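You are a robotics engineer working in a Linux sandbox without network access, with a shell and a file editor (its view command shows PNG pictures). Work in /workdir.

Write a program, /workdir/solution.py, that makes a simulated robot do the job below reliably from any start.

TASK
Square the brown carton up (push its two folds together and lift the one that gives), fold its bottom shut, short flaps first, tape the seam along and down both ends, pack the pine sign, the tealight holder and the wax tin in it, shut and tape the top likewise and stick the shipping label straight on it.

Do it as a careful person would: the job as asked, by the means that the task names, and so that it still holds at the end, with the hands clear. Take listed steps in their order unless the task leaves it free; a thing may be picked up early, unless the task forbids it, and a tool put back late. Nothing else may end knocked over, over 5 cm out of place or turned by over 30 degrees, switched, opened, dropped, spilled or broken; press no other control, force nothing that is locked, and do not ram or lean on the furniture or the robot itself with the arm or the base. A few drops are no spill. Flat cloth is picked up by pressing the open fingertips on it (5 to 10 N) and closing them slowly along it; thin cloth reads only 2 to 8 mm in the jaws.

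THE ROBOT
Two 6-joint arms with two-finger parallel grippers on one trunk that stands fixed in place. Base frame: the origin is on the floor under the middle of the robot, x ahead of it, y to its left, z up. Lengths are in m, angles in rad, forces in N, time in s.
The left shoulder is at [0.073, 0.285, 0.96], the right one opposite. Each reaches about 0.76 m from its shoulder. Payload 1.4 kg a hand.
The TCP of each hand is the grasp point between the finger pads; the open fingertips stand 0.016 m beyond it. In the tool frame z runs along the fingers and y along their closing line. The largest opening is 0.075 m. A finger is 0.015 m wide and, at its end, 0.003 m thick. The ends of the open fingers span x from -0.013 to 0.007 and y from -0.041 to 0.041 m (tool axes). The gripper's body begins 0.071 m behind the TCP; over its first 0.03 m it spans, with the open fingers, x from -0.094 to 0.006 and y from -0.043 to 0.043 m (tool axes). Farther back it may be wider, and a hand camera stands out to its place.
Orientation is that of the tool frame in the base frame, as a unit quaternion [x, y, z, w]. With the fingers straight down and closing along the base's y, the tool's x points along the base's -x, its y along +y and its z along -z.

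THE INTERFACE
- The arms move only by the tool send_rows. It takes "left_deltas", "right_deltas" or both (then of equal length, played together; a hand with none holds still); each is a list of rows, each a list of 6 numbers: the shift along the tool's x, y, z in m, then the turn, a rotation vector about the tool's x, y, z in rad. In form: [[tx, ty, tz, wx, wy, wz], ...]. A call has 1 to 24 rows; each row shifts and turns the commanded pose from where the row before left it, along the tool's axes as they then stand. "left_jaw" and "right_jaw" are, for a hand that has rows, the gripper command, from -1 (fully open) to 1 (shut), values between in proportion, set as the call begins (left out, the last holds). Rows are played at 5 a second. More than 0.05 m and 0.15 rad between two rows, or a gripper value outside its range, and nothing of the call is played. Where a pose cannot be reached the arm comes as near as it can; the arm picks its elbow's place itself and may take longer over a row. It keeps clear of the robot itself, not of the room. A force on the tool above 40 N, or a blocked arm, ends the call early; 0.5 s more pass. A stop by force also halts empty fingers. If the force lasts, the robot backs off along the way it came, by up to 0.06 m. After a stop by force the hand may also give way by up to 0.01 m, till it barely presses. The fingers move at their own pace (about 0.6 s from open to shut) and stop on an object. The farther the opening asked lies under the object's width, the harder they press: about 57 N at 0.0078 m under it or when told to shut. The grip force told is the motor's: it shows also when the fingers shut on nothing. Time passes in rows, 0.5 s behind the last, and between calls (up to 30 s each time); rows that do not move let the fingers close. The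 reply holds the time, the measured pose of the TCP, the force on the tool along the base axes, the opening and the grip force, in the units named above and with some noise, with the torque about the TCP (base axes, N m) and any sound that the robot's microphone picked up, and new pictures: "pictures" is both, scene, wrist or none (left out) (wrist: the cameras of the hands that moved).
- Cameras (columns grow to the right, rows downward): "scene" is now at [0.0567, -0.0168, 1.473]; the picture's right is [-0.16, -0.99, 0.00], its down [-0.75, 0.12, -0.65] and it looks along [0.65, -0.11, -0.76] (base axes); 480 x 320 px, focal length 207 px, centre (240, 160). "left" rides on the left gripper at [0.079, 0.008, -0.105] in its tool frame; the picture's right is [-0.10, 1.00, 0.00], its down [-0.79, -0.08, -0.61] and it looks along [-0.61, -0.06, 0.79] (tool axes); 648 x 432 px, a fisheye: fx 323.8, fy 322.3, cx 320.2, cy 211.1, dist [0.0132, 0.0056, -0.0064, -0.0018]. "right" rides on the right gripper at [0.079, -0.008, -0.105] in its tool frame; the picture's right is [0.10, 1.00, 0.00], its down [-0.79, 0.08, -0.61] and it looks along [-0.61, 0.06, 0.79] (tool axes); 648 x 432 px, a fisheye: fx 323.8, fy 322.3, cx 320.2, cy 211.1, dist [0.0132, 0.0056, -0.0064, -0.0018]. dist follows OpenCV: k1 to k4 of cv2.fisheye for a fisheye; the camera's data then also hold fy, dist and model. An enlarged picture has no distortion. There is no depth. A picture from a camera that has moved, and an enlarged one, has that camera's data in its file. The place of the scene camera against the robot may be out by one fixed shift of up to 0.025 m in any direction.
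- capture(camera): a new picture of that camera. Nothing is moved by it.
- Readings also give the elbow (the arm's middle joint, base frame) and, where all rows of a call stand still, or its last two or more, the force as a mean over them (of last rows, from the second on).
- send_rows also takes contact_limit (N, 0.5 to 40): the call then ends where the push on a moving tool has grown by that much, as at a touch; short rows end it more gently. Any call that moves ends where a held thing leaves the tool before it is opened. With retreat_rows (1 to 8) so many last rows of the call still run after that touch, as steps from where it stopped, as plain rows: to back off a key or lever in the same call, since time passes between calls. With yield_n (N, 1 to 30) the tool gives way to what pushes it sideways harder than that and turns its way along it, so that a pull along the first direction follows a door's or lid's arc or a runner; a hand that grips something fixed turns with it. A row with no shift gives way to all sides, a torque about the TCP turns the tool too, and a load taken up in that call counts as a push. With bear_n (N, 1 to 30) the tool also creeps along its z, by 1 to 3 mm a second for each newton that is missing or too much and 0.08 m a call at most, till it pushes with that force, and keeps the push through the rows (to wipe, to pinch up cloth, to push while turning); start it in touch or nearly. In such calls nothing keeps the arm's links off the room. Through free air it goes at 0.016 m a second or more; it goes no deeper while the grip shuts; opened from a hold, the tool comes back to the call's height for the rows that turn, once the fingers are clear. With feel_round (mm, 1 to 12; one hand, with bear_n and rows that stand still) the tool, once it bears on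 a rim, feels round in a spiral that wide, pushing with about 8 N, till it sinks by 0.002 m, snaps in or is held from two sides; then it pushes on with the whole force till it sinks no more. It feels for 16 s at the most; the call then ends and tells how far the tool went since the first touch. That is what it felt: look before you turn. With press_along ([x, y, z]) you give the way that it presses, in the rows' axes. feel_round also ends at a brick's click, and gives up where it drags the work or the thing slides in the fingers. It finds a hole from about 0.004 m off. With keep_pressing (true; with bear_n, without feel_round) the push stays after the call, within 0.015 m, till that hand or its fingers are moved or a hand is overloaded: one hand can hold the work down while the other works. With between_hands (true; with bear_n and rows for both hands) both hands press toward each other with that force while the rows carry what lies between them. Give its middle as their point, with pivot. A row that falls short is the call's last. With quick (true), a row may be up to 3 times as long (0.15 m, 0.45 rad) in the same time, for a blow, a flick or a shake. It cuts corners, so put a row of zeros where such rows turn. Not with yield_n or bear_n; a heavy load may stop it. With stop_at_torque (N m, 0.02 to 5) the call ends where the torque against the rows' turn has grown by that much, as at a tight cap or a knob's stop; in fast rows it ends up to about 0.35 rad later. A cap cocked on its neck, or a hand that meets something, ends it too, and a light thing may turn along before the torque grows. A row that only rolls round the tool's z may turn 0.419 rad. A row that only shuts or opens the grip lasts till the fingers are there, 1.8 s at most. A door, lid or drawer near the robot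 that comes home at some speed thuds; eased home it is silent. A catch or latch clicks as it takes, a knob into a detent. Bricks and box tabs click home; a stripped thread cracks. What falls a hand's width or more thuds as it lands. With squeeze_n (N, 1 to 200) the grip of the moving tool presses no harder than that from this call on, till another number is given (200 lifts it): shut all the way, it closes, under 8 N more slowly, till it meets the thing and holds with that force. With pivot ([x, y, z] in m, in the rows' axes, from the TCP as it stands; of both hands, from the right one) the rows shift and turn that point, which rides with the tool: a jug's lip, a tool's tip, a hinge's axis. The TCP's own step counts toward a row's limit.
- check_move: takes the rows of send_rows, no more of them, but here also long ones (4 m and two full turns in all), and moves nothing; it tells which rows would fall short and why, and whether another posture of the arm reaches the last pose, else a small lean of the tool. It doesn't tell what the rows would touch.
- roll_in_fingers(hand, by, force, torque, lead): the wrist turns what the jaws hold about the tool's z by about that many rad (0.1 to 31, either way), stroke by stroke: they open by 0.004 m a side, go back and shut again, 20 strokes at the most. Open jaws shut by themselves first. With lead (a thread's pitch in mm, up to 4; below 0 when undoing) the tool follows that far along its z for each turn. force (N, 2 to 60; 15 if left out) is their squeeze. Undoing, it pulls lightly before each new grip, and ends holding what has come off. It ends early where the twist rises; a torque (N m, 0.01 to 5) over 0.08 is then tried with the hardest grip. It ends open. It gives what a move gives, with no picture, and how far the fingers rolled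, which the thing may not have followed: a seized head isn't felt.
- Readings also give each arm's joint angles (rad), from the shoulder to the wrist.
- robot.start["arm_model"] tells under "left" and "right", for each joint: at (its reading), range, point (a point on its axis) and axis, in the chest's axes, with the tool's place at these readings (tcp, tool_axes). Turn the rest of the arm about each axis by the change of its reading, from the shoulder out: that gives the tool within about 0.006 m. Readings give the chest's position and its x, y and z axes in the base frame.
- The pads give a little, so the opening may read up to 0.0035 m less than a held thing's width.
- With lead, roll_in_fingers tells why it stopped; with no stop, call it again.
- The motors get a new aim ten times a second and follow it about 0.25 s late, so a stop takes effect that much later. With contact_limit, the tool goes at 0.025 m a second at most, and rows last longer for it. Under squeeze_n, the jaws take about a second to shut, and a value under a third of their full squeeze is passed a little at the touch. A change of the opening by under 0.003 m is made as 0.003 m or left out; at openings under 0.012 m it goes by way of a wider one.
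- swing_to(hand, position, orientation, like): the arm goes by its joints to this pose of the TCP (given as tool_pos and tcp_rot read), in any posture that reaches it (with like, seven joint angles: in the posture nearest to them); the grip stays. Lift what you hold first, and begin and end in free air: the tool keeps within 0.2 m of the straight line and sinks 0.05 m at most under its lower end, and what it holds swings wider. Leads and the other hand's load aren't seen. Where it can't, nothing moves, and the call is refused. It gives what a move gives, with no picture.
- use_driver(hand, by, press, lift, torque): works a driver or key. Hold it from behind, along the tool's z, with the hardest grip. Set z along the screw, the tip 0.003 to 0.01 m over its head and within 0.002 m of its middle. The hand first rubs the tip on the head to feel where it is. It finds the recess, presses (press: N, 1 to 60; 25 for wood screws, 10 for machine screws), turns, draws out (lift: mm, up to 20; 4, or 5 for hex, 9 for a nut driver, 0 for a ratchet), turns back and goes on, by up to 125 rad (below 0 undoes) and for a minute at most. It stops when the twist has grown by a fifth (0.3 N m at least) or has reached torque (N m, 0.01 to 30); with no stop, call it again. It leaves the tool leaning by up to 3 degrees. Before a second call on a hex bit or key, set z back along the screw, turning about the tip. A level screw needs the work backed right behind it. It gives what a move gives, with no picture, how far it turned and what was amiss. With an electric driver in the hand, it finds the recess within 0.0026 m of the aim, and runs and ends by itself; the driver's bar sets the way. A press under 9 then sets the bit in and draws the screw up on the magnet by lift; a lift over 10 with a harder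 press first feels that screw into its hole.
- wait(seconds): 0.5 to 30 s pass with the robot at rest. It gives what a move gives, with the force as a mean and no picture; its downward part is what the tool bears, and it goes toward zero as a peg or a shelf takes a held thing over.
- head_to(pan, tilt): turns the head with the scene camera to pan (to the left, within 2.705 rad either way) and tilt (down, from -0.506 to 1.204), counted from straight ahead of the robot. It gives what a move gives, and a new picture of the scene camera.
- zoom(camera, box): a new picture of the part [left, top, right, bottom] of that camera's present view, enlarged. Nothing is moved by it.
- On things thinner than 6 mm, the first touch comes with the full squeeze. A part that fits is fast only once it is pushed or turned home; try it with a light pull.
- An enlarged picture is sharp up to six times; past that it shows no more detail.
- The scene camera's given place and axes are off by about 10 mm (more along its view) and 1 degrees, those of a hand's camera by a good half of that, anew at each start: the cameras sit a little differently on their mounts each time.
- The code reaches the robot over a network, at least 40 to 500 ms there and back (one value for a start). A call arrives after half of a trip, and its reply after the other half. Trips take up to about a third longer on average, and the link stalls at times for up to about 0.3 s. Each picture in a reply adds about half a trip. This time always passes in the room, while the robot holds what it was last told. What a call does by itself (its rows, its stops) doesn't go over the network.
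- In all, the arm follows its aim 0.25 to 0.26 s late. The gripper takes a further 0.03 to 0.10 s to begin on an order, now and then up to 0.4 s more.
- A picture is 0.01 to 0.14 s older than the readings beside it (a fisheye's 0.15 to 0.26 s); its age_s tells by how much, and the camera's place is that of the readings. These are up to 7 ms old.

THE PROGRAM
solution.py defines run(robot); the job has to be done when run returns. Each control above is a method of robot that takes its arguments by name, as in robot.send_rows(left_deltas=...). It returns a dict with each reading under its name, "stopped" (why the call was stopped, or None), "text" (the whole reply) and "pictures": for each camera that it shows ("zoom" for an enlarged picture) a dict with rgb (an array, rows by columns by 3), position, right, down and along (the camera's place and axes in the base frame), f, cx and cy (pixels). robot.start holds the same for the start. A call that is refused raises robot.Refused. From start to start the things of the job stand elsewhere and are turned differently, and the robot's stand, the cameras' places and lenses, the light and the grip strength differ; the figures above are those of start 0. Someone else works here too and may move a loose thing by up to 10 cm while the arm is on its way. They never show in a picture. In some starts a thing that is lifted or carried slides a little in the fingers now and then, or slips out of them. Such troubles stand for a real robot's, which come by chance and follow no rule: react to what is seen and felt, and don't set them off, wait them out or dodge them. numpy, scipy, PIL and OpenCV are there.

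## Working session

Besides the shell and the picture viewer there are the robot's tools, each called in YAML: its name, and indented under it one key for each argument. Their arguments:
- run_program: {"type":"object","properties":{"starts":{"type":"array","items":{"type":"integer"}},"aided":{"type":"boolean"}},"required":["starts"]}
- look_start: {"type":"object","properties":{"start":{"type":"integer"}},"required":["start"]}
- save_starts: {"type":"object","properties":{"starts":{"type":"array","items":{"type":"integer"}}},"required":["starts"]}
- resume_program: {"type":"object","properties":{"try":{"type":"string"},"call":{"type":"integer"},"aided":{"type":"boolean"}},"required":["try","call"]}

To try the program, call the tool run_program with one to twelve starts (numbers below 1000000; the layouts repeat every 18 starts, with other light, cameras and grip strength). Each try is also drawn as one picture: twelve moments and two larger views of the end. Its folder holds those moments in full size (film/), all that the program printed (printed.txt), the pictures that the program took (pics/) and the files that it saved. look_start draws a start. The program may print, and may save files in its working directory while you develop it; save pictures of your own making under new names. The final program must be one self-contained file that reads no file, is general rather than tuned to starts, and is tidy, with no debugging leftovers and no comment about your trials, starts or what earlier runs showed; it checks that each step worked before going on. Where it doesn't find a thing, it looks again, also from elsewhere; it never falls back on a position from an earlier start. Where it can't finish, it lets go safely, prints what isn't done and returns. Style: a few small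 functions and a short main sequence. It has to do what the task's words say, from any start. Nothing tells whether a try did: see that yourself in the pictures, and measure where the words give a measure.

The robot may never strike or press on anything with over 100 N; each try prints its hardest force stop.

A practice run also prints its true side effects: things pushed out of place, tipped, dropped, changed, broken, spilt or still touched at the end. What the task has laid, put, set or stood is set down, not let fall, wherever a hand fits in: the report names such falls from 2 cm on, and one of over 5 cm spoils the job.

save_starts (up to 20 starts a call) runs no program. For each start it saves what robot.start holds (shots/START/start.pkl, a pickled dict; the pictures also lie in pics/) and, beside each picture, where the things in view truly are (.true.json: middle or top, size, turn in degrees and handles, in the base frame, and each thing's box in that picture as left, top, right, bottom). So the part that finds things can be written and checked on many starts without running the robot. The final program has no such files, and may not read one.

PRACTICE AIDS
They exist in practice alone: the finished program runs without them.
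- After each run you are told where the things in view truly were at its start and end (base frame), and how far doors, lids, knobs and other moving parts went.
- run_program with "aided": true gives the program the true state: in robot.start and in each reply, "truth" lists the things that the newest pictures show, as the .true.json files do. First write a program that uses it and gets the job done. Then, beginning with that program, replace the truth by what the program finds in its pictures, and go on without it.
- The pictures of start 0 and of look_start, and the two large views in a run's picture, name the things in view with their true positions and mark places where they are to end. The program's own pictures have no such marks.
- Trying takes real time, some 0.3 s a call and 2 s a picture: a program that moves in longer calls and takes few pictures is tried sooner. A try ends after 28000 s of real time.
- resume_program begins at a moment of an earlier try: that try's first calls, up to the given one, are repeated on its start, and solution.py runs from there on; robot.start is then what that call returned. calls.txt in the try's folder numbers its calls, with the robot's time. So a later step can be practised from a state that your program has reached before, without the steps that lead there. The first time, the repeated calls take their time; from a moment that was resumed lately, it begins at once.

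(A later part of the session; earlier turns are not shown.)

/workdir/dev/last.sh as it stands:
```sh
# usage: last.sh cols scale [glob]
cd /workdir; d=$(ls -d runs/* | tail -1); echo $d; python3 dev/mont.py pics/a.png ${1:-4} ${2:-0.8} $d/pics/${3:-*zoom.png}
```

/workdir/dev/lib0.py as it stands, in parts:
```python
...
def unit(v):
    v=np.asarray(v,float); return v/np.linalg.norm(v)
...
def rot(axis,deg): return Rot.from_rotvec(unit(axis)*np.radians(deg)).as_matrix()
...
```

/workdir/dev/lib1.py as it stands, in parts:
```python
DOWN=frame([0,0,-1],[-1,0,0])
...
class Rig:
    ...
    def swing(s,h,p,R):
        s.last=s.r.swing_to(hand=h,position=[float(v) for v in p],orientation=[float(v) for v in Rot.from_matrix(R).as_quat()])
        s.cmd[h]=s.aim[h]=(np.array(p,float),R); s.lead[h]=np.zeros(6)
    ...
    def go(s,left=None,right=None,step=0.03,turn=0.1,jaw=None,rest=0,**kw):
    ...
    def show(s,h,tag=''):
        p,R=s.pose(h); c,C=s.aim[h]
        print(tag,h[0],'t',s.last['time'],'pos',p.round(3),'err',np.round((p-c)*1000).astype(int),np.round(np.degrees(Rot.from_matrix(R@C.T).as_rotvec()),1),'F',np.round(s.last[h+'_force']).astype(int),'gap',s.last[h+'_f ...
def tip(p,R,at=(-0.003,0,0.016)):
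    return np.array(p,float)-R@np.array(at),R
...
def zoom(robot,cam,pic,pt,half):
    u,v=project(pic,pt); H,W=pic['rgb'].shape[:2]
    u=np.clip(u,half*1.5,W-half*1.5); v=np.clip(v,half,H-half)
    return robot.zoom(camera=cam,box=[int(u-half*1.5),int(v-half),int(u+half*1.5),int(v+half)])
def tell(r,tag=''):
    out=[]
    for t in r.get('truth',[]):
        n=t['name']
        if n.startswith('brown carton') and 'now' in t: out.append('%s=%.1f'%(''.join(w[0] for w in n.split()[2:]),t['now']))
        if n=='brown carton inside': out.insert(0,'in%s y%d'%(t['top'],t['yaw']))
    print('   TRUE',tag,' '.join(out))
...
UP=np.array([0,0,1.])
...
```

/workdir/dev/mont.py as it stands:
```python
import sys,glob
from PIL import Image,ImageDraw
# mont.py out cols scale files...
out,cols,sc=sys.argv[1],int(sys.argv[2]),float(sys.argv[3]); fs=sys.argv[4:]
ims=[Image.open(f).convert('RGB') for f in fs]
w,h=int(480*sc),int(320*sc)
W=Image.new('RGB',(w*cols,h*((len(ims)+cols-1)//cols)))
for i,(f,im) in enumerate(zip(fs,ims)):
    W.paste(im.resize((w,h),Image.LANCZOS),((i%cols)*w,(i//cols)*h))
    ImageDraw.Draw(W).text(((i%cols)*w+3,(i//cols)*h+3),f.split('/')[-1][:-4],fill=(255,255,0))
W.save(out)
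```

View /workdir/pics/all_scene.png

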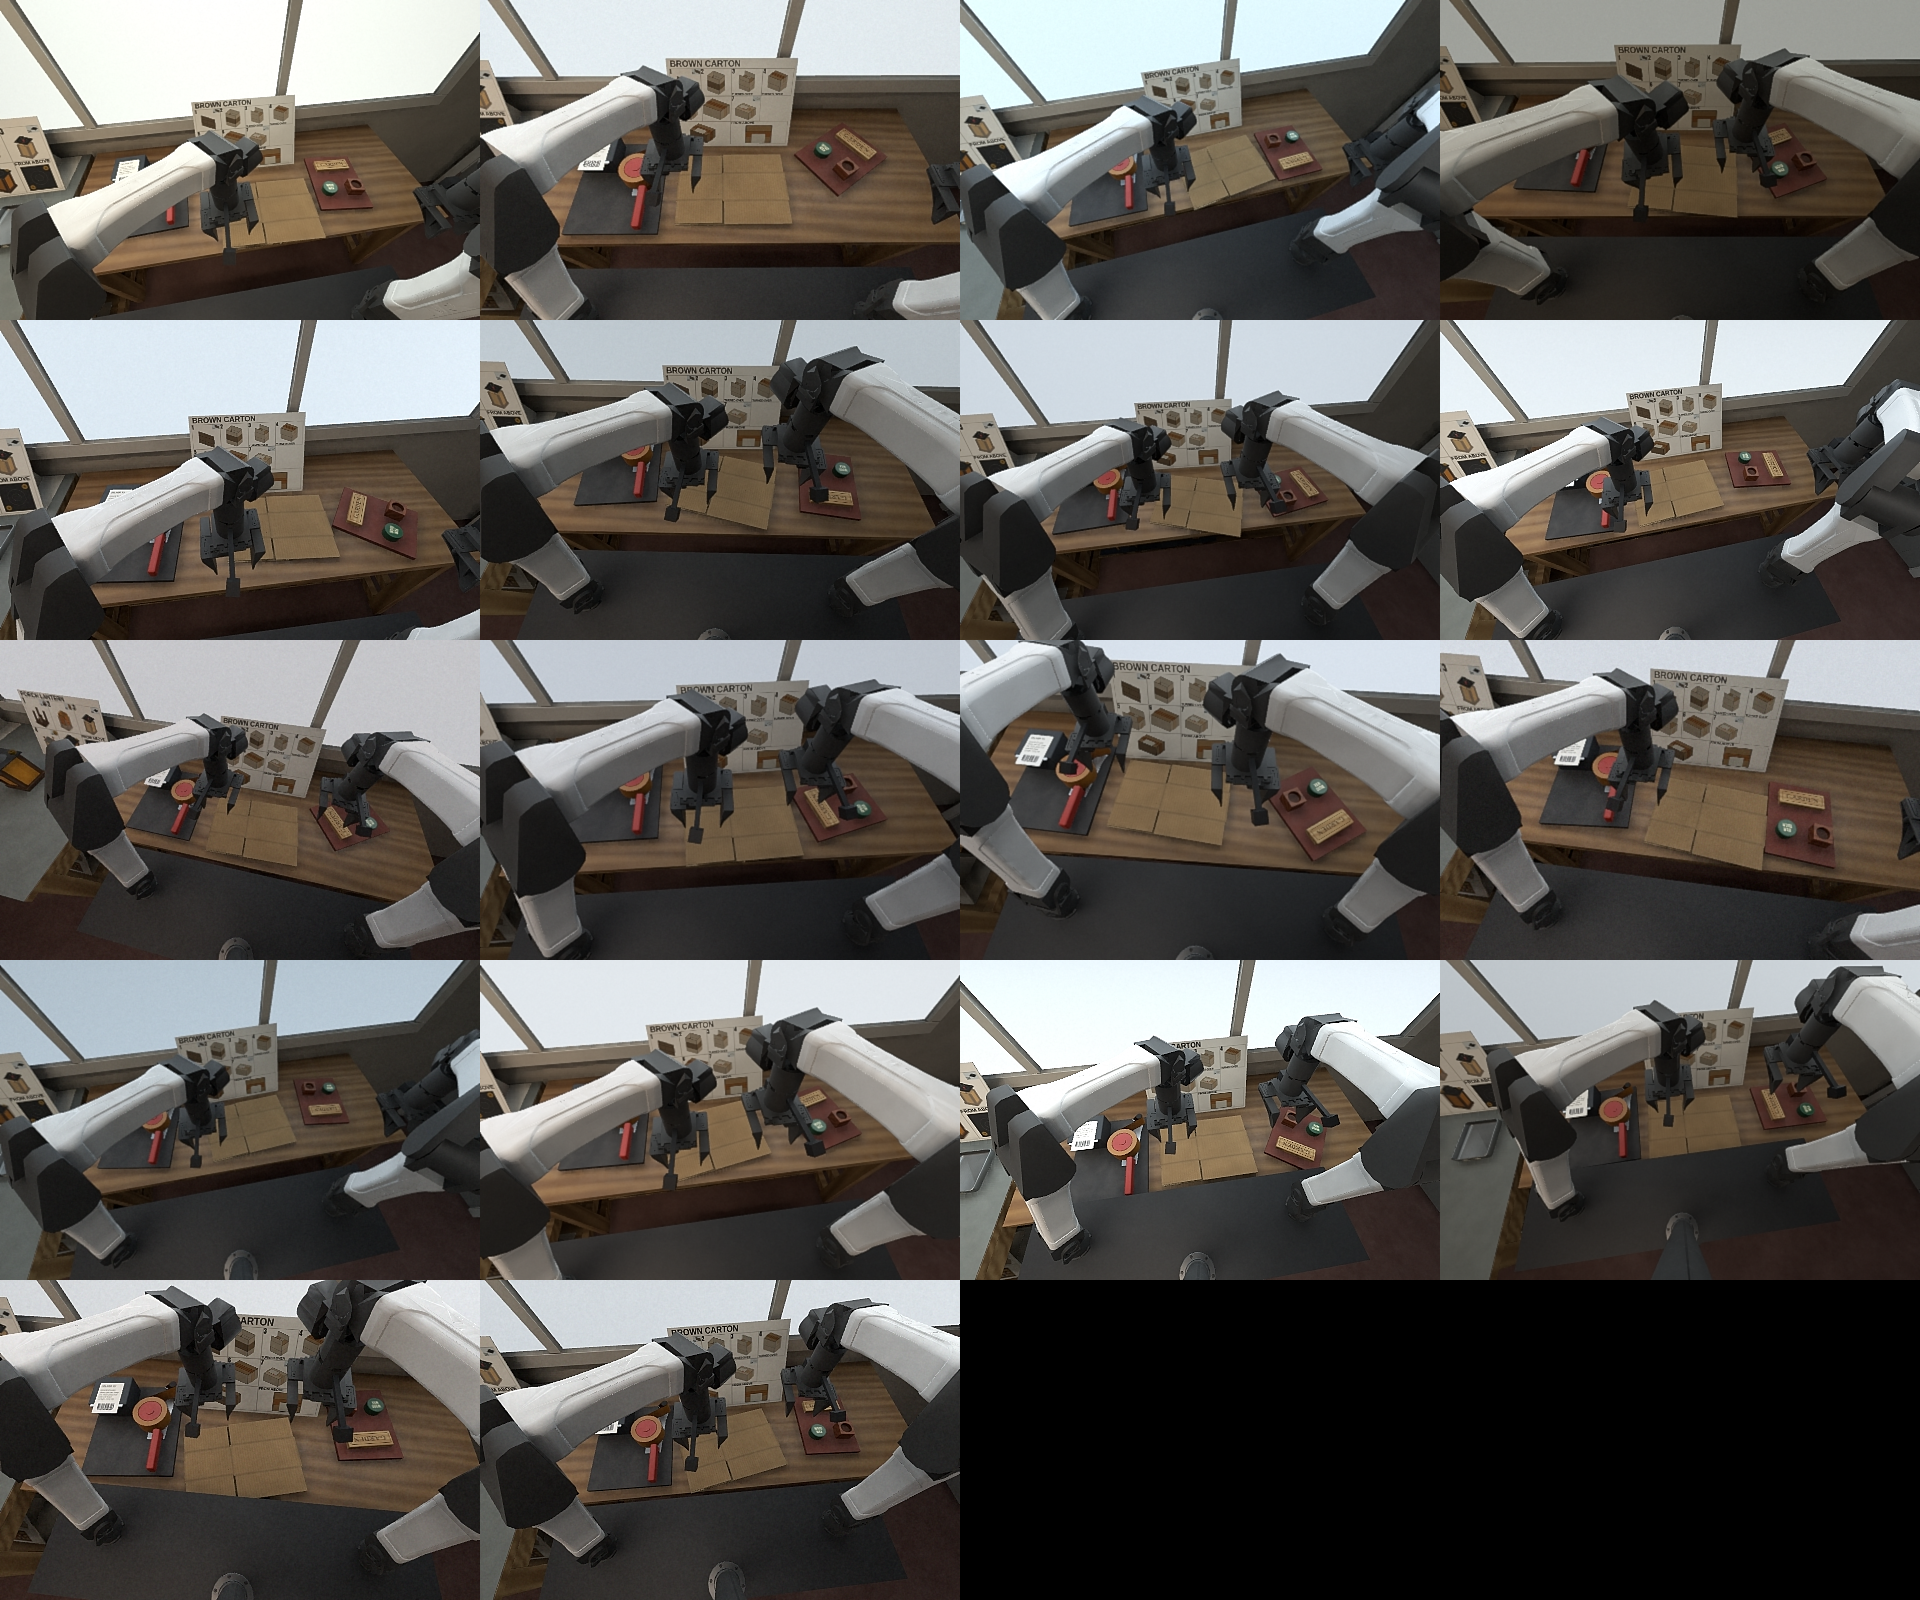

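```bash
cd /workdir; for d in runs/00[4-9]* runs/01[0-5]*; do echo "== $d"; grep -o "lw=[0-9.]*\|rw=[0-9.]*" $d/printed.txt | grep lw | tr '\n' ' ' | cut -c1-200; echo; done; cat dev/e5.py; cat dev/e7.py
```

```text
== runs/004_start1

== runs/005_start1

== runs/006_start1
lw=2 lw=2 lw=2 lw=2 lw=2 lw=2 lw=2 lw=2 lw=2 lw=2 

== runs/007_start1
lw=2 lw=2 lw=2 lw=2 lw=2 lw=2 lw=2 lw=2 

== runs/008_start1

== runs/009_start0

== runs/010_start0

== runs/011_start10

== runs/012_start3
lw=2.0 lw=2.0 lw=2.0 lw=2.0 lw=2.0 lw=2.0 lw=2.1 lw=2.1 lw=2.1 lw=2.1 lw=2.1 

== runs/013_start10

== runs/014_start1
lw=2.0 lw=2.0 lw=9.5 lw=13.4 lw=2.0 lw=2.0 lw=2.0 lw=2.0 lw=2.0 lw=2.0 lw=2.0 lw=2.0 lw=2.0 lw=2.0 lw=2.0 lw=2.0 lw=2.0 lw=2.0 lw=2.0 lw=2.0 

== runs/015_start10

def run(robot):
    g=Rig(robot)
    pic=robot.head_to(pan=0.1,tilt=1.0)['pictures']['scene']
    def look(tag=None):
        r=zoom(robot,'scene',pic,[0.40,0.08,0.78],70)
        th={t['name']:t for t in r['truth']}
        if tag is not None: tell(r,tag)
        a=[th[n]['now'] for n in ('brown carton left wall','brown carton right wall') if n in th]
        return th['brown carton inside'],(a[0] if a else 180-th['brown carton back wall']['now'])
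    Z=0.741; up=np.array([0,0,1.])
    g.swing('right',*tip([0.38,-0.1,0.88],DOWN))
    g.swing('left',*tip([0.40,0.25,0.88],DOWN))
    HOME=0.255
    for mode,tl,tr in [('load',12,12),('load',20,12),('load',20,25),('load',20,35),('load',12,35),('load',25,45),('load',25,0),('load',5,5),('roll',20,25),('roll',20,12),('lift',20,35),('lift',20,45)]:
        t,_=look(); Y=rot([0,0,1],t['yaw']+90); s=Y[:,1]; c=np.array([*t['top'][:2],Z])+Y[:,0]*0.045
        A=c+0.105*s; C=c-0.255*s
        RL=Y@rot([1,0,0],-tl)@DOWN; RR=Y@rot([1,0,0],tr)@DOWN
        L=lambda d,z=0: tip(A+d*s+z*up,RL)
        Q=lambda d,z=0,r=0: tip(C-d*s+z*up,Y@rot([1,0,0],tr-r)@DOWN)
        sh=HOME-A[1]
        g.go(left=L(0.012+max(sh,0),0.04),right=Q(0.012+max(-sh,0),0.04),jaw=1,rest=2)
        g.go(left=(*L(0.012+max(sh,0)),-2*up),right=(*Q(0.012+max(-sh,0)),-2*up),step=0.012,rest=1)
        A=A+sh*s; C=C+sh*s
        g.go(left=(*L(0.003),-3*s-2*up),right=(*Q(0.003),3*s-2*up),step=0.008,rest=1)
        out=[]; h0=0 if mode!='lift' else 0.02
        seq=[(10,h0,0),(18,h0,0),(18,0.02,0),(18,0.04,0),(24,0.04,0),(24,0.06,0)]
        if mode=='roll': seq=[(10,0,0),(18,0,0),(18,0.02,8),(18,0.04,16),(24,0.04,16),(24,0.06,24)]
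        for F,z,r in seq:
            g.go(left=(*L(0.003),-F*s-(2+F*z/0.36)*up),right=(*Q(0.003-z*z/0.72,z,r),F*s+(F*z/0.36)*up),step=0.006,rest=2)
            a=look()[1]
            out.append((F,z,round(-g.last['left_force'][1]),round(g.last['right_force'][1]),a))
            if a>8 or max(np.linalg.norm(g.pose(h)[0]-g.aim[h][0]) for h in SIDE)>0.04: break
        print(mode,tl,tr,out,[np.round((g.pose(h)[0]-g.aim[h][0])*1000).astype(int).tolist() for h in SIDE])
        g.go(left=(*L(0.003),-2*s-2*up),right=(*Q(0.003,z,r),2*s),step=0.01)
        g.go(left=L(0.012),right=Q(0.012,0.005),step=0.01)
        g.go(left=L(0.012,0.04),right=Q(0.012,0.04))
def run(robot):
    g=Rig(robot)
    pic=robot.head_to(pan=0.1,tilt=1.0)['pictures']['scene']
    def look(tag=None):
        r=zoom(robot,'scene',pic,[0.40,0.08,0.78],70)
        th={t['name']:t for t in r['truth']}
        if tag is not None: tell(r,tag)
        a=[th[n]['now'] for n in ('brown carton left wall','brown carton right wall') if n in th]
        return th['brown carton inside'],(a[0] if a else 180-th['brown carton back wall']['now'])
    Z=0.741; up=np.array([0,0,1.])
    HOME=0.255
    for tl,tr in [(20,5),(12,12),(20,20),(5,40),(25,35)]:
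        g.swing('right',*tip([0.38,-0.1,0.85],DOWN))
        g.swing('left',*tip([0.40,0.25,0.85],DOWN))
        t,_=look(); Y=rot([0,0,1],t['yaw']+90); s=Y[:,1]; c=np.array([*t['top'][:2],Z])+Y[:,0]*0.045
        A=c+0.105*s; C=c-0.255*s
        RL=Y@rot([1,0,0],-tl)@DOWN; RR=Y@rot([1,0,0],tr)@DOWN
        L=lambda d,z=0: tip(A+d*s+z*up,RL)
        Q=lambda d,z=0: tip(C-d*s+z*up,RR)
        sh=HOME-A[1]
        g.go(left=L(0.012+max(sh,0),0.04),right=Q(0.012+max(-sh,0),0.04),jaw=1,rest=2)
        g.go(left=(*L(0.012+max(sh,0)),-1*up),right=(*Q(0.012+max(-sh,0)),-1*up),step=0.012,rest=1)
        A=A+sh*s; C=C+sh*s
        g.go(left=(*L(0.003),-3*s-1*up),right=(*Q(0.003),3*s-1*up),step=0.008,rest=1)
        g.go(left=(*L(0.003),-10*s-1*up),right=(*Q(0.003,0.015),10*s),step=0.008,rest=1)
        for k in range(3):
            d=RR.T@up*0.0008
            try:
                g.last=robot.send_rows(left_deltas=[[0]*6]*12,right_deltas=[[*map(float,d),0,0,0]]*12,bear_n=30,between_hands=True)
            except robot.Refused as e:
                print('REF',e); break
            print(tl,tr,k,g.last['time'],g.last['left_force'],g.last['right_force'],g.last['left_tool_pos'],g.last['right_tool_pos'],g.last['stopped'],[l for l in g.last['text'].split('\n') if not l.startswith(('time','left_','right_','chest','head','left joints','right joints'))],look()[1])
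            if g.last['stopped'] or look()[1]>8: break
        for h,d in(('right',-1),('left',1)):
            p,R=g.pose(h); g.swing(h,p+d*0.015*s,R)
        g.go(left=L(0.02,0.06),right=Q(0.02,0.06))
```

```bash
cd /workdir; for d in runs/008* runs/009* runs/010* runs/011* runs/013* runs/015*; do echo "== $d"; cut -c1-260 $d/printed.txt | head -24; done
```

```text
== runs/008_start1
(array([-0.6418,  0.1339,  2.5652, -0.0687,  0.3505, -0.5493]), np.float64(0.48879138194460703))
TEXT ["left hand out of reach, approached as far as the arm can: row 4 (row 4: the arm would meet the robot's body; short by 0.012 m and 0.0 rad)"]
 l t 4.1 pos [0.317 0.153 0.808] err [-3  3  8] [ 0.6  1.5 -0. ] F [1 1 3] gap 0.075
(array([-0.5747,  0.0945,  2.6168, -0.1011,  0.3171, -0.4878]), np.float64(0.4372006423162538))
 l t 5.6 pos [0.321 0.17  0.81 ] err [ 1  0 10] [0.1 0.1 0. ] F [ 4 -5 -1] gap 0.075
(array([-1.0106,  0.5333,  1.9476,  0.3046,  0.5074, -0.9173]), np.float64(1.0286030980799497))
 l t 8.4 pos [ 0.322 -0.02   0.814] err [ 2  0 14] [-0.1  0.1 -0. ] F [-2  7  2] gap 0.075
(array([ 0.4215,  0.0252,  2.7025, -0.1546, -0.2369,  0.352 ]), np.float64(0.351537038522058))
TEXT ["right hand out of reach, approached as far as the arm can: row 4 (row 4: the arm would meet the robot's body; short by 0.012 m and 0.0 rad)"]
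 r t 11.9 pos [ 0.309 -0.218  0.807] err [-11  -8   7] [-1.5  3.4  0.1] F [ 1 -2 14] gap 0.075
(array([ 0.1967, -0.0341,  2.7702, -0.1963, -0.1123,  0.1618]), np.float64(0.2837689791504938))
 r t 13.7 pos [ 0.32  -0.26   0.809] err [0 0 9] [0.  0.4 0.3] F [ 6  2 -1] gap 0.075
(array([ 0.2804,  0.459 ,  2.0481,  0.531 ,  0.1408, -0.934 ]), np.float64(1.0049611376899141))
 r t 17.6 pos [ 0.383 -0.22   0.803] err [ 3  0 13] [ 0.2 -0.3 -0.1] F [-6 -3  0] gap 0.075
== runs/009_start0
   start [('back wall', 178.0), ('left wall', 2.0)] {'name': 'brown carton inside', 'top': [0.386, -0.092, 0.818], 'size': [0.198, 0.138], 'yaw': -93.0}
 l t 10.6 pos [0.428 0.008 0.76 ] err [ -5 -11   4] [-2.8  0.3 -1.1] F [-10  28   3] gap 0.0
 r t 10.6 pos [ 0.412 -0.347  0.756] err [-2 10  0] [2.7 0.2 0.3] F [  2 -24  -1] gap 0.0
 l t 13.2 pos [0.428 0.008 0.758] err [ -6 -11   2] [-2.7  0.4 -1.1] F [-11  27   3] gap 0.0
 r t 13.2 pos [ 0.417 -0.346  0.788] err [ 3 11  7] [ 3.2 -0.4  0.2] F [ -1 -23  -2] gap 0.0
   (20, 20) [('left wall', 2.0), ('back wall', 178.0)] {'name': 'brown carton inside', 'top': [0.388, -0.087, 0.827], 'size': [0.198, 0.138], 'yaw': -92.0}
   start [('left wall', 2.0), ('back wall', 178.0)] {'name': 'brown carton inside', 'top': [0.387, -0.091, 0.818], 'size': [0.198, 0.138], 'yaw': -93.0}
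 l t 24.1 pos [0.432 0.    0.76 ] err [ -3 -14   3] [-2.8 -0.3 -0.4] F [-8 29  3] gap 0.0
 r t 24.1 pos [ 0.411 -0.348  0.756] err [-4  3 -1] [1.4 0.7 0.1] F [ -2 -26   2] gap 0.0
 l t 26.7 pos [0.432 0.001 0.76 ] err [ -2 -13   3] [-2.4 -0.4 -0.4] F [-8 30  3] gap 0.0
 r t 26.7 pos [ 0.419 -0.346  0.786] err [3 5 4] [ 1.4 -0.3  0.6] F [ -2 -23  -3] gap 0.0
   (0, 0) [('left wall', 2.0), ('back wall', 178.0)] {'name': 'brown carton inside', 'top': [0.39, -0.091, 0.827], 'size': [0.198, 0.138], 'yaw': -91.0}
   start [('left wall', 2.0), ('back wall', 178.0)] {'name': 'brown carton inside', 'top': [0.389, -0.095, 0.818], 'size': [0.198, 0.138], 'yaw': -92.0}
 l t 37.9 pos [0.43  0.002 0.759] err [ -5 -16   3] [-3.3 -0.3 -1.6] F [-11  27   3] gap 0.0
 r t 37.9 pos [ 0.417 -0.352  0.756] err [-5  2 -1] [0.8 0.8 0.5] F [  2 -24   3] gap 0.0
 l t 40.5 pos [0.429 0.004 0.757] err [ -6 -14   1] [-2.7  0.1 -1.5] F [-11  27   2] gap 0.0
 r t 40.5 pos [ 0.425 -0.349  0.785] err [3 5 3] [ 1.1 -0.   0.7] F [  0 -22  -3] gap 0.0
   (25, 0) [('left wall', 2.0), ('back wall', 178.0)] {'name': 'brown carton inside', 'top': [0.39, -0.094, 0.826], 'size': [0.198, 0.138], 'yaw': -91.0}
   start [('left wall', 2.0), ('back wall', 178.0)] {'name': 'brown carton inside', 'top': [0.389, -0.098, 0.818], 'size': [0.198, 0.138], 'yaw': -92.0}
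 l t 51.5 pos [0.434 0.002 0.76 ] err [-1 -6  3] [-1.4 -0.1 -0.2] F [-15  35   2] gap 0.0
 r t 51.5 pos [ 0.419 -0.35   0.76 ] err [-2 14  4] [3.4 0.3 0.2] F [  3 -24   2] gap 0.0
 l t 54.1 pos [0.435 0.002 0.759] err [ 0 -7  2] [-1.5 -0.2 -0.2] F [-13  33   3] gap 0.0
 r t 54.1 pos [ 0.423 -0.35   0.789] err [ 2 14  8] [ 3.7 -0.2 -0.1] F [  0 -23  -3] gap 0.0
   (0, 25) [('left wall', 2.0), ('back wall', 178.0)] {'name': 'brown carton inside', 'top': [0.391, -0.09, 0.827], 'size': [0.198, 0.138], 'yaw': -91.0}
== runs/010_start0
(20, 6, 20, 0) [178.0] [(9, 781), (12, 784), (16, 785), (19, 786), (24, 788), (27, 790)] [2.0] 0.0032 0.0
(20, 0, 35, 0) [2.0] [(7, 781), (11, 783), (15, 787), (20, 794)] [14.6] 0.0 0.0
(30, 0, 30, 0) [2.0] [(7, 780), (10, 784), (15, 785), (19, 787), (22, 787), (26, 789)] [2.0] 0.0 0.0
(40, 0, 10, 0) [2.0] [(8, 780), (11, 782), (16, 784), (19, 785), (24, 787), (26, 788)] [2.0] 0.0 0.0
(20, 6, 20, 19) [2.0] [(1, 793), (1, 800), (2, 809)] [2.0] 0.006 0.019
(10, 0, 30, 11) [2.0] [(1, 795), (3, 803), (2, 814)] [178.0] 0.0 0.0111
(30, 3, 30, 11) [178.0] [(1, 795), (0, 806)] [2.0] 0.0041 0.0111
(40, 0, 30, 0) [2.0] [(1, 792), (3, 802)] [178.0] 0.0 0.0
(20, 10, 20, 0) [178.0] [(0, 788), (1, 797), (4, 806)] [178.0] 0.0102 0.0
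TEXT ['right hand out of reach, approached as far as the arm can: row 1 (row 1: joint 4 at its end (1 is at the shoulder); short by 0.011 m and 0.052 rad)']
TEXT ['right hand out of reach, approached as far as the arm can: row 2 (row 2: joint 4 at its end (1 is at the shoulder); short by 0.01 m and 0.052 rad)']
TEXT ['right hand out of reach, approached as far as the arm can: row 2 (row 2: joint 4 at its end (1 is at the shoulder); short by 0.01 m and 0.052 rad)']
TEXT ['right hand out of reach, approached as far as the arm can: row 2 (row 2: joint 4 at its end (1 is at the shoulder); short by 0.01 m and 0.052 rad)']
TEXT ['right hand out of reach, approached as far as the arm can: row 2 (row 2: joint 4 at its end (1 is at the shoulder); short by 0.01 m and 0.052 rad)']
(50, 0, 20, 0) [178.0] [(8, 790), (8, 790), (8, 792), (8, 795), (8, 798), (7, 802)] [178.0] 0.0 0.0
== runs/011_start10
(5, 45) [0.4078 0.1373] [(2, 782), (6, 782), (8, 783), (10, 784), (14, 787), (16, 789), (21, 798)] [17.8]
(20, 45) [0.4088 0.1401] [(4, 779), (6, 782), (10, 782), (5, 800)] [17.2]
(5, 35) [0.4069 0.1276] [(4, 779), (7, 780), (10, 782), (13, 784), (17, 786), (20, 788), (24, 794)] [17.1]
(20, 35) [0.407  0.1254] [(6, 782), (9, 784), (11, 788), (15, 791), (17, 796)] [20.5]
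(20, 55) [0.409 0.12 ] [(0, 796)] [3.4]
(30, 40) [0.408  0.0996] [(1, 784), (2, 789)] [3.4]
(15, 40) [0.4089 0.0724] [(3, 785), (2, 790)] [3.5]
(20, 25) [0.4139 0.0531] [(5, 779), (8, 782), (11, 784), (14, 785), (15, 787), (19, 790), (21, 793), (23, 797)] [15.3]
== runs/013_start10
load 12 12 [(10, 0, -10, -11, 2.0), (18, 0, -17, -19, 2.0), (18, 0.02, -17, -16, 2.0), (18, 0.04, -16, -16, 2.0), (24, 0.04, -22, -23, 2.0), (24, 0.06, -21, -23, 2.0)] [[-5, -12, -2], [14, 11, 14]]
load 20 12 [(10, 0, -10, -10, 2.0), (18, 0, -17, -18, 2.0), (18, 0.02, -18, -17, 2.0), (18, 0.04, -18, -17, 2.0), (24, 0.04, -22, -22, 2.0), (24, 0.06, -24, -24, 2.0)] [[-6, -11, -2], [19, 14, 18]]
load 20 25 [(10, 0, -9, -10, 2.0), (18, 0, -16, -17, 2.0), (18, 0.02, -17, -17, 2.0), (18, 0.04, -16, -17, 2.0), (24, 0.04, -23, -23, 2.0), (24, 0.06, -21, -25, 2.0)] [[-8, -13, -1], [22, 13, 23]]
load 20 35 [(10, 0, -10, -10, 2.0), (18, 0, -19, -18, 2.0), (18, 0.02, -17, -17, 2.0), (18, 0.04, -16, -17, 2.0), (24, 0.04, -23, -22, 2.0), (24, 0.06, -24, -24, 2.0)] [[-8, -13, 0], [21, 12, 23]]
load 12 35 [(10, 0, -9, -9, 2.0), (18, 0, -16, -16, 2.0), (18, 0.02, -15, -13, 2.0), (18, 0.04, -14, -15, 2.0), (24, 0.04, -22, -20, 2.0), (24, 0.06, -21, -24, 2.0)] [[-5, -10, -2], [14, 16, 25]]
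load 25 45 [(10, 0, -10, -12, 2.0), (18, 0, -15, -18, 2.0), (18, 0.02, -16, -17, 2.0), (18, 0.04, -16, -18, 2.0), (24, 0.04, -22, -24, 2.0), (24, 0.06, -7, -8, 2.1)] [[-15, -56, 10], [-6, 56, 63]]
load 25 0 [(10, 0, -10, -12, 2.0), (18, 0, -18, -17, 2.0), (18, 0.02, -18, -16, 2.0), (18, 0.04, -17, -16, 2.0), (24, 0.04, -24, -21, 2.0), (24, 0.06, -23, -22, 2.0)] [[-7, -12, -2], [16, 17, 17]]
load 5 5 [(10, 0, -9, -13, 2.0), (18, 0, -16, -19, 2.0), (18, 0.02, -17, -16, 2.0), (18, 0.04, -18, -17, 2.0), (24, 0.04, -22, -22, 2.0), (24, 0.06, -22, -20, 2.0)] [[-1, -8, -2], [9, 19, 18]]
roll 20 25 [(10, 0, -9, -11, 2.0), (18, 0, -16, -18, 2.0), (18, 0.02, -17, -17, 2.0), (18, 0.04, -17, -18, 2.0), (24, 0.04, -21, -23, 2.0), (24, 0.06, -22, -25, 2.0)] [[-4, -12, -2], [13, 15, 15]]
roll 20 12 [(10, 0, -10, -12, 2.0), (18, 0, -17, -20, 2.0), (18, 0.02, -16, -18, 2.0), (18, 0.04, -16, -20, 2.0), (24, 0.04, -21, -25, 2.0), (24, 0.06, -21, -26, 2.0)] [[-7, -13, 0], [17, 18, 29]]
lift 20 35 [(10, 0.02, -10, -9, 2.0), (18, 0.02, -16, -16, 2.0), (18, 0.02, -17, -15, 2.0), (18, 0.04, -16, -16, 2.0), (24, 0.04, -21, -23, 2.0), (24, 0.06, -22, -23, 2.0)] [[-2, -15, 0], [12, 15, 28]]
TEXT ['stops so far: 1, the hardest at 40 N', 'stopped in row 4 (right hand): the force on the tool passed its limit at 40 N (the readings are from after the stop); the commanded pose is now the measured one']
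STOP stopped in row 4 (right hand): the force on the tool passed its limit at 40 N (the readings are from after the stop); the commanded pose is now the measured one
lift 20 45 [(10, 0.02, -9, -8, 2.0), (18, 0.02, -16, -16, 2.0), (18, 0.02, -16, -17, 2.0), (18, 0.04, -15, -17, 2.0), (24, 0.04, -22, -22, 2.0), (24, 0.06, -1, 0, 2.0)] [[0, 0, 0], [0, 0, 0]]
TEXT ['stops so far: 1, the hardest at 40 N']
TEXT ['stops so far: 1, the hardest at 40 N']
TEXT ['stops so far: 1, the hardest at 40 N']
== runs/015_start10
20 5 0 13.3 [8.7, 23.5, 1.0] [-9.4, -25.2, 1.8] [0.4053, 0.2472, 0.7557] [0.3676, -0.0948, 0.7776] None [] 2.0
20 5 1 16.7 [4.6, 27.9, 1.5] [-10.3, -32.0, 2.7] [0.4059, 0.2396, 0.7563] [0.3657, -0.0952, 0.7767] None [] 2.0
20 5 2 19.8 [-0.4, 1.2, -1.6] [2.8, 2.0, -0.5] [0.405, 0.2462, 0.7565] [0.3626, -0.102, 0.7784] stopped in row 11 (left hand): the arm was blocked (hand on something outside); the commanded pose is now the measured one ['stops so far: 1', 'stopped in row 11 (l
TEXT ['stops so far: 1']
TEXT ['stops so far: 1']
TEXT ['stops so far: 1']
TEXT ['stops so far: 1']
TEXT ['stops so far: 1']
12 12 0 34.8 [0.0, 22.8, 3.8] [-9.4, -25.7, 2.2] [0.3989, 0.2423, 0.7592] [0.3732, -0.1004, 0.7708] None ['stops so far: 1'] 2.0
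12 12 1 38.1 [-6.1, 28.6, -0.4] [-10.4, -31.9, 2.0] [0.4027, 0.2309, 0.7626] [0.3619, -0.1045, 0.7653] None ['stops so far: 1'] 2.2
12 12 2 41.4 [-0.6, 29.8, 0.4] [-15.8, -36.4, 1.1] [0.4233, 0.2219, 0.772] [0.3329, -0.103, 0.7629] None ['stops so far: 1'] 2.2
TEXT ['stops so far: 1']
TEXT ['stops so far: 1']
TEXT ['stops so far: 1']
TEXT ['stops so far: 1']
TEXT ['stops so far: 1']
20 20 0 57.8 [11.5, 22.0, 0.9] [-11.0, -24.7, 3.6] [0.419, 0.2429, 0.7579] [0.3356, -0.0953, 0.7611] None ['stops so far: 1'] 2.0
20 20 1 61.1 [12.1, 25.9, 1.0] [-12.0, -30.3, 8.6] [0.4382, 0.2308, 0.7601] [0.3206, -0.0914, 0.7603] None ['stops so far: 1'] 2.0
20 20 2 64.6 [0.0, 1.0, -0.4] [0.3, -1.7, 0.5] [0.4395, 0.237, 0.7638] [0.3165, -0.0954, 0.7581] stopped in row 12 (left hand): the arm was blocked (hand on something outside); the commanded pose is now the measured one ['stops so far: 2', 'stopped in row 12 (
TEXT ['stops so far: 2']
TEXT ['stops so far: 2']
TEXT ['stops so far: 2']
TEXT ['stops so far: 3, the hardest at 40 N', 'stopped in row 4 (right hand): the force on the tool passed its limit at 40 N (the readings are from after the stop); the commanded pose is now the measured one']
STOP stopped in row 4 (right hand): the force on the tool passed its limit at 40 N (the readings are from after the stop); the commanded pose is now the measured one
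```

```bash
cd /workdir; sed -n '/^def run/,$p' runs/011_start10/solution.py; python3 dev/mont.py pics/a.png 3 0.9 $(ls runs/011_start10/pics/*zoom.png | head -3) $(ls runs/013_start10/pics/*zoom.png | sed -n '23p;25p;27p')
```

```text
def run(robot):
    g=Rig(robot)
    pic=robot.head_to(pan=0.1,tilt=1.1)['pictures']['scene']
    def look():
        r=zoom(robot,'scene',pic,[0.40,0.07,0.80],75)
        th={t['name']:t for t in r['truth']}
        return th['brown carton inside'],[t['now'] for n,t in th.items() if 'wall' in n][:1]
    Z=0.741; up=np.array([0,0,1.])
    g.swing('right',*tip([0.38,-0.16,0.88],DOWN))
    g.swing('left',*tip([0.40,0.15,0.88],DOWN))
    g.go(left=tip([0.40,0.17,0.76],DOWN),rest=1)
    g.go(left=(*tip([0.40,0.17,0.748],DOWN),-6*up),step=0.005,rest=1)
    g.go(left=(*tip([0.40,0.11,0.748],DOWN),-6*up),step=0.01,rest=1)
    g.go(left=tip([0.40,0.11,0.80],DOWN))
    for tl,gl,tr,gr in ((5,0,45,0),(20,0,45,0),(5,0,35,0),(20,0,35,0),(20,0,55,0),(30,0,40,0),(15,0,40,0),(20,0,25,0)):
        t,a=look(); Y=rot([0,0,1],t['yaw']+90); s=Y[:,1]; c=np.array([*t['top'][:2],Z])+Y[:,0]*0.045
        A=c+0.105*s; C=c-0.255*s
        RL=Y@rot([1,0,0],-tl)@DOWN; RR=Y@rot([1,0,0],tr)@DOWN
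        al=(-0.003,gl/2000,0.016); ar=(-0.003,-gr/2000,0.016)
        L=lambda d,z=0: tip(A+(d+gl/1000)*s+z*up,RL,al)
        Q=lambda d,z=0: tip(C-(d+gr/1000)*s+z*up,RR,ar)
        g.go(left=L(0.012,0.04),right=Q(0.01,0.04),jaw={'left':1-gl/37.5,'right':1-gr/37.5},rest=4)
        g.go(left=(*L(0.012),-3*up),right=(*Q(0.01),-3*up),step=0.008,rest=2)
        g.go(left=(*L(0.003),-7*s-4*up),right=(*Q(0.003),7*s-2*up),step=0.005,rest=1)
        out=[]
        for F in (7,10,13,16,19,22,25,28):
            r=g.go(left=(*L(0.003),-F*s-4*up),right=(*Q(0.003,0.025),F*s+2*up),step=0.005,rest=2)
            out.append((round(abs(g.last['right_force'][1])),round(g.pose('right')[0][2]*1000)))
            if len(out)>1 and out[-1][1]>out[-2][1]+4: break
            if max(np.linalg.norm(g.pose(h)[0]-g.aim[h][0]) for h in SIDE)>0.03: break
        print((tl,tr),c[:2],out,look()[1])
        r=robot.capture(camera='right'); zoom(robot,'right',r['pictures']['right'],tip(g.pose('right')[0],g.pose('right')[1],(0,0,-0.016))[0],40)
        g.go(left=(*L(0.003),-3*up),right=(*Q(0.003),-up),step=0.005,rest=1)
        g.go(left=L(0.012,0.04),right=Q(0.01,0.04))
```

View /workdir/pics/a.png

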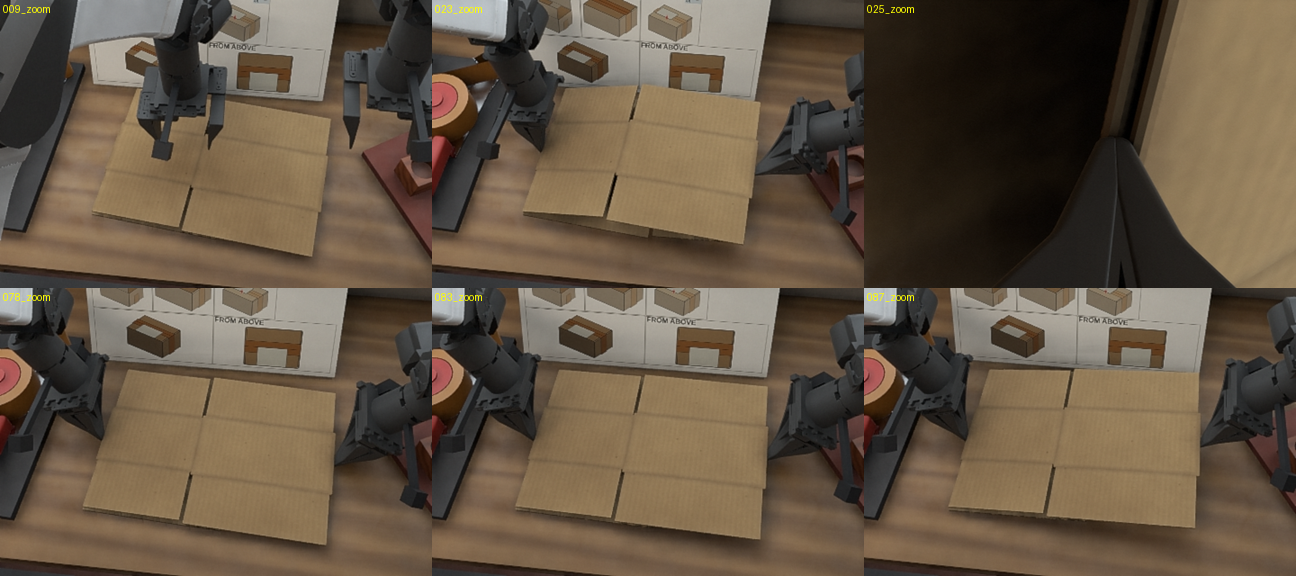

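```bash
cd /workdir; cat > dev/lib2.py <<'E'
TABLE=0.740
class Truth:
    def __init__(s,robot,pan=0.0,tilt=1.0):
        s.r=robot; s.pic=robot.head_to(pan=pan,tilt=tilt)['pictures']['scene']
    def look(s,tag=None,pt=(0.41,0.0,0.84),half=85):
        r=zoom(s.r,'scene',s.pic,pt,half); s.th={t['name']:t for t in r['truth']}
        if tag is not None: tell(r,tag)
        return s.th
    def lying(s,tag=None):
        th=s.look(tag); t=th['brown carton inside']; Y=rot(UP,t['yaw']+90)
        a=[th[n]['now'] for n in ('brown carton left wall','brown carton right wall') if n in th]
        return np.array([*t['top'][:2],TABLE])+Y[:,0]*0.045,Y,(a[0] if a else 180-th['brown carton back wall']['now'])
def fold_at(c,Y,a,r=0.15,o=0.0):
    a=np.radians(a); s=Y[:,1]
    return c-0.105*s+r*(-np.cos(a)*s+np.sin(a)*UP)+o*(-np.sin(a)*s-np.cos(a)*UP)+0.0035*UP
def ease(g,see):
    c,Y,a=see.lying('start'); f,s=Y[:,0],Y[:,1]
    RL=Y@rot([1,0,0],-10)@rot([0,1,0],-14)@rot(UP,-90)@DOWN; RR=Y@rot([1,0,0],30)@DOWN
    E=c+0.05*s-0.1255*f; C=c-0.255*s
    L=lambda d,z=0: tip(E+d*f+z*UP,RL)
    Q=lambda d,z=0: tip(C-d*s+z*UP,RR)
    g.swing('left',*L(-0.015,0.08)); g.swing('right',*Q(0.012,0.1))
    g.go(left=L(-0.015,0.03),right=Q(0.012,0.04),jaw=1,rest=3)
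    g.go(left=(*L(-0.015),-2*UP),right=(*Q(0.012),-2*UP),step=0.01,rest=2)
    g.go(left=[L(-0.015,0.007),L(0.006,0.007),(*L(0.006,0.005),-10*UP)],step=0.004,rest=2); g.show('left')
    c,_,_=see.lying('pinned')
    u=unit(s-0.3*f)
    g.go(right=[(*Q(0.0),-1*UP+5*u)]+[(*tip(fold_at(c,Y,a,0.15,0.006),RR),5*u) for a in (12,24,33)],step=0.006,rest=2); see.lying('eased')
    g.go(right=[(*tip(fold_at(c,Y,a,0.15,0.006),RR),2*u) for a in (22,10)]+[Q(0.012,0.01)],step=0.008,rest=1)
    g.go(left=[L(0,0.005),L(-0.02,0.06)],right=[Q(0.012,0.02),Q(0.012,0.04)],step=0.015,rest=1); see.lying('let go')
def square(g,see,shift):
    c,Y,a=see.lying(); f,s=Y[:,0],Y[:,1]
    RR=Y@rot([1,0,0],30)@DOWN
    L=lambda c,lean,d=0.003,z=0: tip(c+(0.105+d)*s+z*UP,Y@rot([1,0,0],-lean)@DOWN)
    Q=lambda c,a,r=0.15,o=0.006: tip(fold_at(c,Y,a,r,o),RR)
    C=c-0.255*s
    g.go(left=[L(c,12,0.015,0.06),(*L(c,12,0.015),-2*UP)],right=[tip(C-0.012*s+0.04*UP,RR),tip(C-0.012*s+0.004*UP,RR)],step=0.015,rest=1)
    g.go(left=(*L(c,12),-5*s-3*UP),right=(*tip(C-0.002*s+0.006*UP,RR),5*s),step=0.005,rest=1); see.lying('pushed')
    for a,F,k,lean in ((15,10,0,12),(30,7,0.15,15),(50,4,0.4,22),(70,2,0.7,35),(90,1,1,45)):
        c1=c-k*shift*s
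        g.go(left=(*L(c1,lean),-F*s-3*UP),right=(*Q(c1,a,0.15 if a<60 else 0.14),F*s),step=0.008,rest=2); see.lying(a); g.show('left'); g.show('right')
    for top in (90,105,120):
        g.go(left=(*L(c1,52),-s-3*UP),right=(*Q(c1,top,0.14),s),step=0.008,rest=3); see.lying(top)
        g.go(right=Q(c1,top-40,0.14),step=0.01,rest=3); see.lying('back')
    g.r.wait(seconds=10); see.lying('later')
    g.go(left=L(c1,45,0.05,0.03),right=Q(c1,80,0.14,0.04)); see.lying('clear')
E
cat > dev/e13.py <<'E'
def run(robot):
    g=Rig(robot); see=Truth(robot)
    g.swing('right',*tip([0.40,-0.22,0.88],DOWN))
    ease(g,see); square(g,see,0.10)
E
cat > dev/mk.sh <<'E'
cd /workdir; cat dev/lib0.py dev/lib1.py dev/lib2.py $(ls dev/lib3.py 2>/dev/null) dev/$1.py > solution.py; python3 -m py_compile solution.py
E
sh dev/mk.sh e13
```

```text
(no output)
```

run_program:
  starts: [1]
  aided: true

```text
start 1: the program ran to its end; ended at 70 s after 44 calls; force stops 2, the hardest at 40 N; side effects: tape gun is still touched; picture: runs/024_start1/film.png
truly, at the start (base frame, m): pine sign middle [0.591, -0.479, 0.764], turned -143.0 degrees; brown carton inside top [0.385, 0.045, 0.818], turned -90.0 degrees; tealight holder middle [0.481, -0.409, 0.775], turned -149.0 degrees; wax tin middle [0.562, -0.354, 0.769], turned -145.0 degrees; shipping label middle [0.505, 0.407, 0.83], turned -90.0 degrees; brown carton left bottom flap middle [0.345, 0.075, 0.748], turned to 0.0 degrees (shut 90.0, open 0.0); brown carton front bottom flap middle [0.341, 0.045, 0.742], turned to 0.0 degrees (shut 90.0, open 0.0); brown carton left wall middle [0.43, 0.075, 0.748], turned to 2.0 degrees (shut 90.0, open 0.0); red tape gun middle [0.434, 0.267, 0.784],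 turned 0.0 degrees; brown carton left top flap middle [0.515, 0.075, 0.748], turned to 0.0 degrees (shut 90.0, open 0.0); brown carton back bottom flap middle [0.341, -0.105, 0.751], turned to 0.0 degrees (shut 90.0, open 0.0); brown carton front top flap middle [0.519, 0.045, 0.742], turned to 0.0 degrees (shut 90.0, open 0.0); brown carton back wall middle [0.43, -0.105, 0.751], turned to 178.0 degrees (shut 90.0, open 0.0); brown carton right bottom flap middle [0.345, -0.135, 0.744], turned to -0.0 degrees (shut 90.0, open 0.0); black work board middle [0.44, 0.335, 0.747], turned -90.0 degrees; brown carton right wall middle [0.43, -0.135, 0.744], turned to 2.0 degrees (shut 90.0, open 0.0)
truly, at the end (base frame, m): pine sign middle [0.591, -0.48, 0.764], turned -143.0 degrees; brown carton inside top [0.386, -0.002, 0.818], turned -91.0 degrees; tealight holder middle [0.482, -0.41, 0.775], turned -149.0 degrees; wax tin middle [0.562, -0.354, 0.769], turned -145.0 degrees; shipping label middle [0.505, 0.407, 0.83], turned -90.0 degrees; brown carton left wall middle [0.431, 0.027, 0.748], turned to 2.0 degrees (shut 90.0, open 0.0); red tape gun middle [0.434, 0.27, 0.784], turned 1.0 degrees; brown carton left top flap middle [0.516, 0.025, 0.748], turned to 0.1 degrees (shut 90.0, open 0.0); brown carton left bottom flap middle [0.346, 0.029, 0.748], turned to 0.1 degrees (shut 90.0, open 0.0); brown carton back wall middle [0.427, -0.153, 0.751], turned to 178.0 degrees (shut 90.0, open 0.0); brown carton right bottom flap middle [0.342, -0.181, 0.744], turned to 0.1 degrees (shut 90.0, open 0.0); brown carton front top flap middle [0.519, -0.005, 0.742], turned to 0.0 degrees (shut 90.0, open 0.0); brown carton front bottom flap middle [0.341, -0.001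, 0.742], turned to 0.0 degrees (shut 90.0, open 0.0); brown carton back bottom flap middle [0.338, -0.151, 0.751], turned to 0.2 degrees (shut 90.0, open 0.0); brown carton back top flap middle [0.516, -0.155, 0.751], turned to 0.2 degrees (shut 90.0, open 0.0); black work board middle [0.44, 0.335, 0.747], turned -90.0 degrees
truly, parts that move: brown carton left bottom flap turns from 90 (shut) to 0 (open) degrees: 0 at the start, 0 to 0.1 on the way, 0.1 at the end; brown carton front bottom flap turns from 90 (shut) to 0 (open) degrees: 0 at the start, 0 to 0 on the way, 0 at the end; brown carton left wall turns from 90 (shut) to 0 (open) degrees: 2 at the start, 2 to 2 on the way, 2 at the end; brown carton left top flap turns from 90 (shut) to 0 (open) degrees: 0 at the start, 0 to 0.1 on the way, 0.1 at the end; brown carton back bottom flap turns from 90 (shut) to 0 (open) degrees: 0 at the start, 0 to 0.2 on the way, 0.2 at the end; brown carton front top flap turns from 90 (shut) to 0 (open) degrees: 0 at the start, 0 to 0 on the way, 0 at the end; brown carton back wall turns from 90 (shut) to 0 (open) degrees: 178 at the start, 178 to 178 on the way, 178 at the end; brown carton right bottom flap turns from 90 (shut) to 0 (open) degrees: -0 at the start, -0 to 0.1 on the way, 0.1 at the end
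ftf=0.0 btf=0.2
 l t 31.7 pos [0.44  0.133 0.763] err [  6 -32   8] [-6.6 -1.7 -0.9] F [-2  1  3] gap 0.0
 r t 31.7 pos [ 0.418 -0.163  0.843] err [-3 29 15] [5.9 0.9 1.4] F [-1  1 -5] gap 0.0
TEXT ['stops so far: 2, the hardest at 40 N']
   TRUE 50 in[0.39, 0.038, 0.818] y-93 lw=2.0 lbf=0.1 ltf=0.1 rw=2.0 fbf=0.0 bw=178.0 ftf=0.0 rbf=0.1 bbf=0.2 btf=0.2
 l t 33.9 pos [0.436 0.129 0.761] err [  4 -13   7] [-2.5 -1.2 -0.4] F [1 1 7] gap 0.0
 r t 33.9 pos [ 0.418 -0.167  0.877] err [-3 18  9] [3.3 0.5 0.7] F [-1  0 -4] gap 0.0
TEXT ['stops so far: 2, the hardest at 40 N']
   TRUE 70 in[0.388, 0.019, 0.818] y-92 lw=2.0 lbf=0.1 ltf=0.1 fbf=0.0 ftf=0.0 bw=178.0 rw=2.0 bbf=0.2 rbf=0.1 btf=0.2
 l t 35.8 pos [0.433 0.114 0.76 ] err [ 1 -1  7] [-0.5 -0.4  0.3] F [1 2 7] gap 0.0
 r t 35.8 pos [ 0.421 -0.162  0.892] err [-1  6  5] [1.6 0.4 0.1] F [ 0  0 -5] gap 0.0
TEXT ['stops so far: 2, the hardest at 40 N']
   TRUE 90 in[0.388, -0.007, 0.818] y-92 lw=2.0 lbf=0.1 ltf=0.1 fbf=0.0 ftf=0.0 bw=178.0 rw=2.0 bbf=0.2 btf=0.2 rbf=0.1
 l t 37.6 pos [0.432 0.09  0.758] err [1 3 7] [-0.   0.1  0.5] F [ 0  4 10] gap 0.0
 r t 37.6 pos [ 0.42  -0.148  0.9  ] err [-2  2  3] [0.5 1.  0.1] F [ 0 -1 -5] gap 0.0
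TEXT ['stops so far: 2, the hardest at 40 N']
   TRUE 90 in[0.388, -0.007, 0.818] y-92 lw=2.0 lbf=0.1 ltf=0.1 fbf=0.0 ftf=0.0 bw=178.0 rw=2.0 bbf=0.2 btf=0.2 rbf=0.1
TEXT ['stops so far: 2, the hardest at 40 N']
   TRUE back in[0.388, -0.007, 0.818] y-92 lw=2.0 lbf=0.1 ltf=0.1 rw=2.0 fbf=0.0 ftf=0.0 bw=178.0 rbf=0.1 bbf=0.2 btf=0.2
TEXT ['stops so far: 2, the hardest at 40 N']
   TRUE 105 in[0.388, -0.007, 0.818] y-92 lw=2.0 lbf=0.1 ltf=0.1 fbf=0.0 ftf=0.0 bw=178.0 rw=2.0 bbf=0.2 btf=0.2 rbf=0.1
TEXT ['stops so far: 2, the hardest at 40 N']
   TRUE back in[0.388, -0.007, 0.818] y-92 lw=2.0 lbf=0.1 ltf=0.1 fbf=0.0 rw=2.0 ftf=0.0 bw=178.0 rbf=0.1 bbf=0.2 btf=0.2
TEXT ['stops so far: 2, the hardest at 40 N']
   TRUE 120 in[0.388, -0.007, 0.818] y-92 lw=2.0 lbf=0.1 ltf=0.1 fbf=0.0 ftf=0.0 bw=178.0 bbf=0.2 rw=2.0 btf=0.2 rbf=0.1
TEXT ['stops so far: 2, the hardest at 40 N']
   TRUE back in[0.388, -0.007, 0.818] y-92 lw=2.0 lbf=0.1 ltf=0.1 fbf=0.0 ftf=0.0 bw=178.0 rw=2.0 bbf=0.2 rbf=0.1 btf=0.2
   TRUE later in[0.388, -0.007, 0.818] y-92 lw=2.0 lbf=0.1 ltf=0.1 fbf=0.0 ftf=0.0 bw=178.0 rw=2.0 bbf=0.2 rbf=0.1 btf=0.2
TEXT ['stops so far: 2, the hardest at 40 N']
   TRUE clear in[0.386, -0.002, 0.818] y-91 lw=2.0 ltf=0.1 lbf=0.1 rw=2.0 bw=178.0 rbf=0.1 ftf=0.0 fbf=0.0 bbf=0.2 btf=0.2
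```

```bash
cd /workdir; sh dev/last.sh 5 0.6
```

```text
runs/024_start1
```

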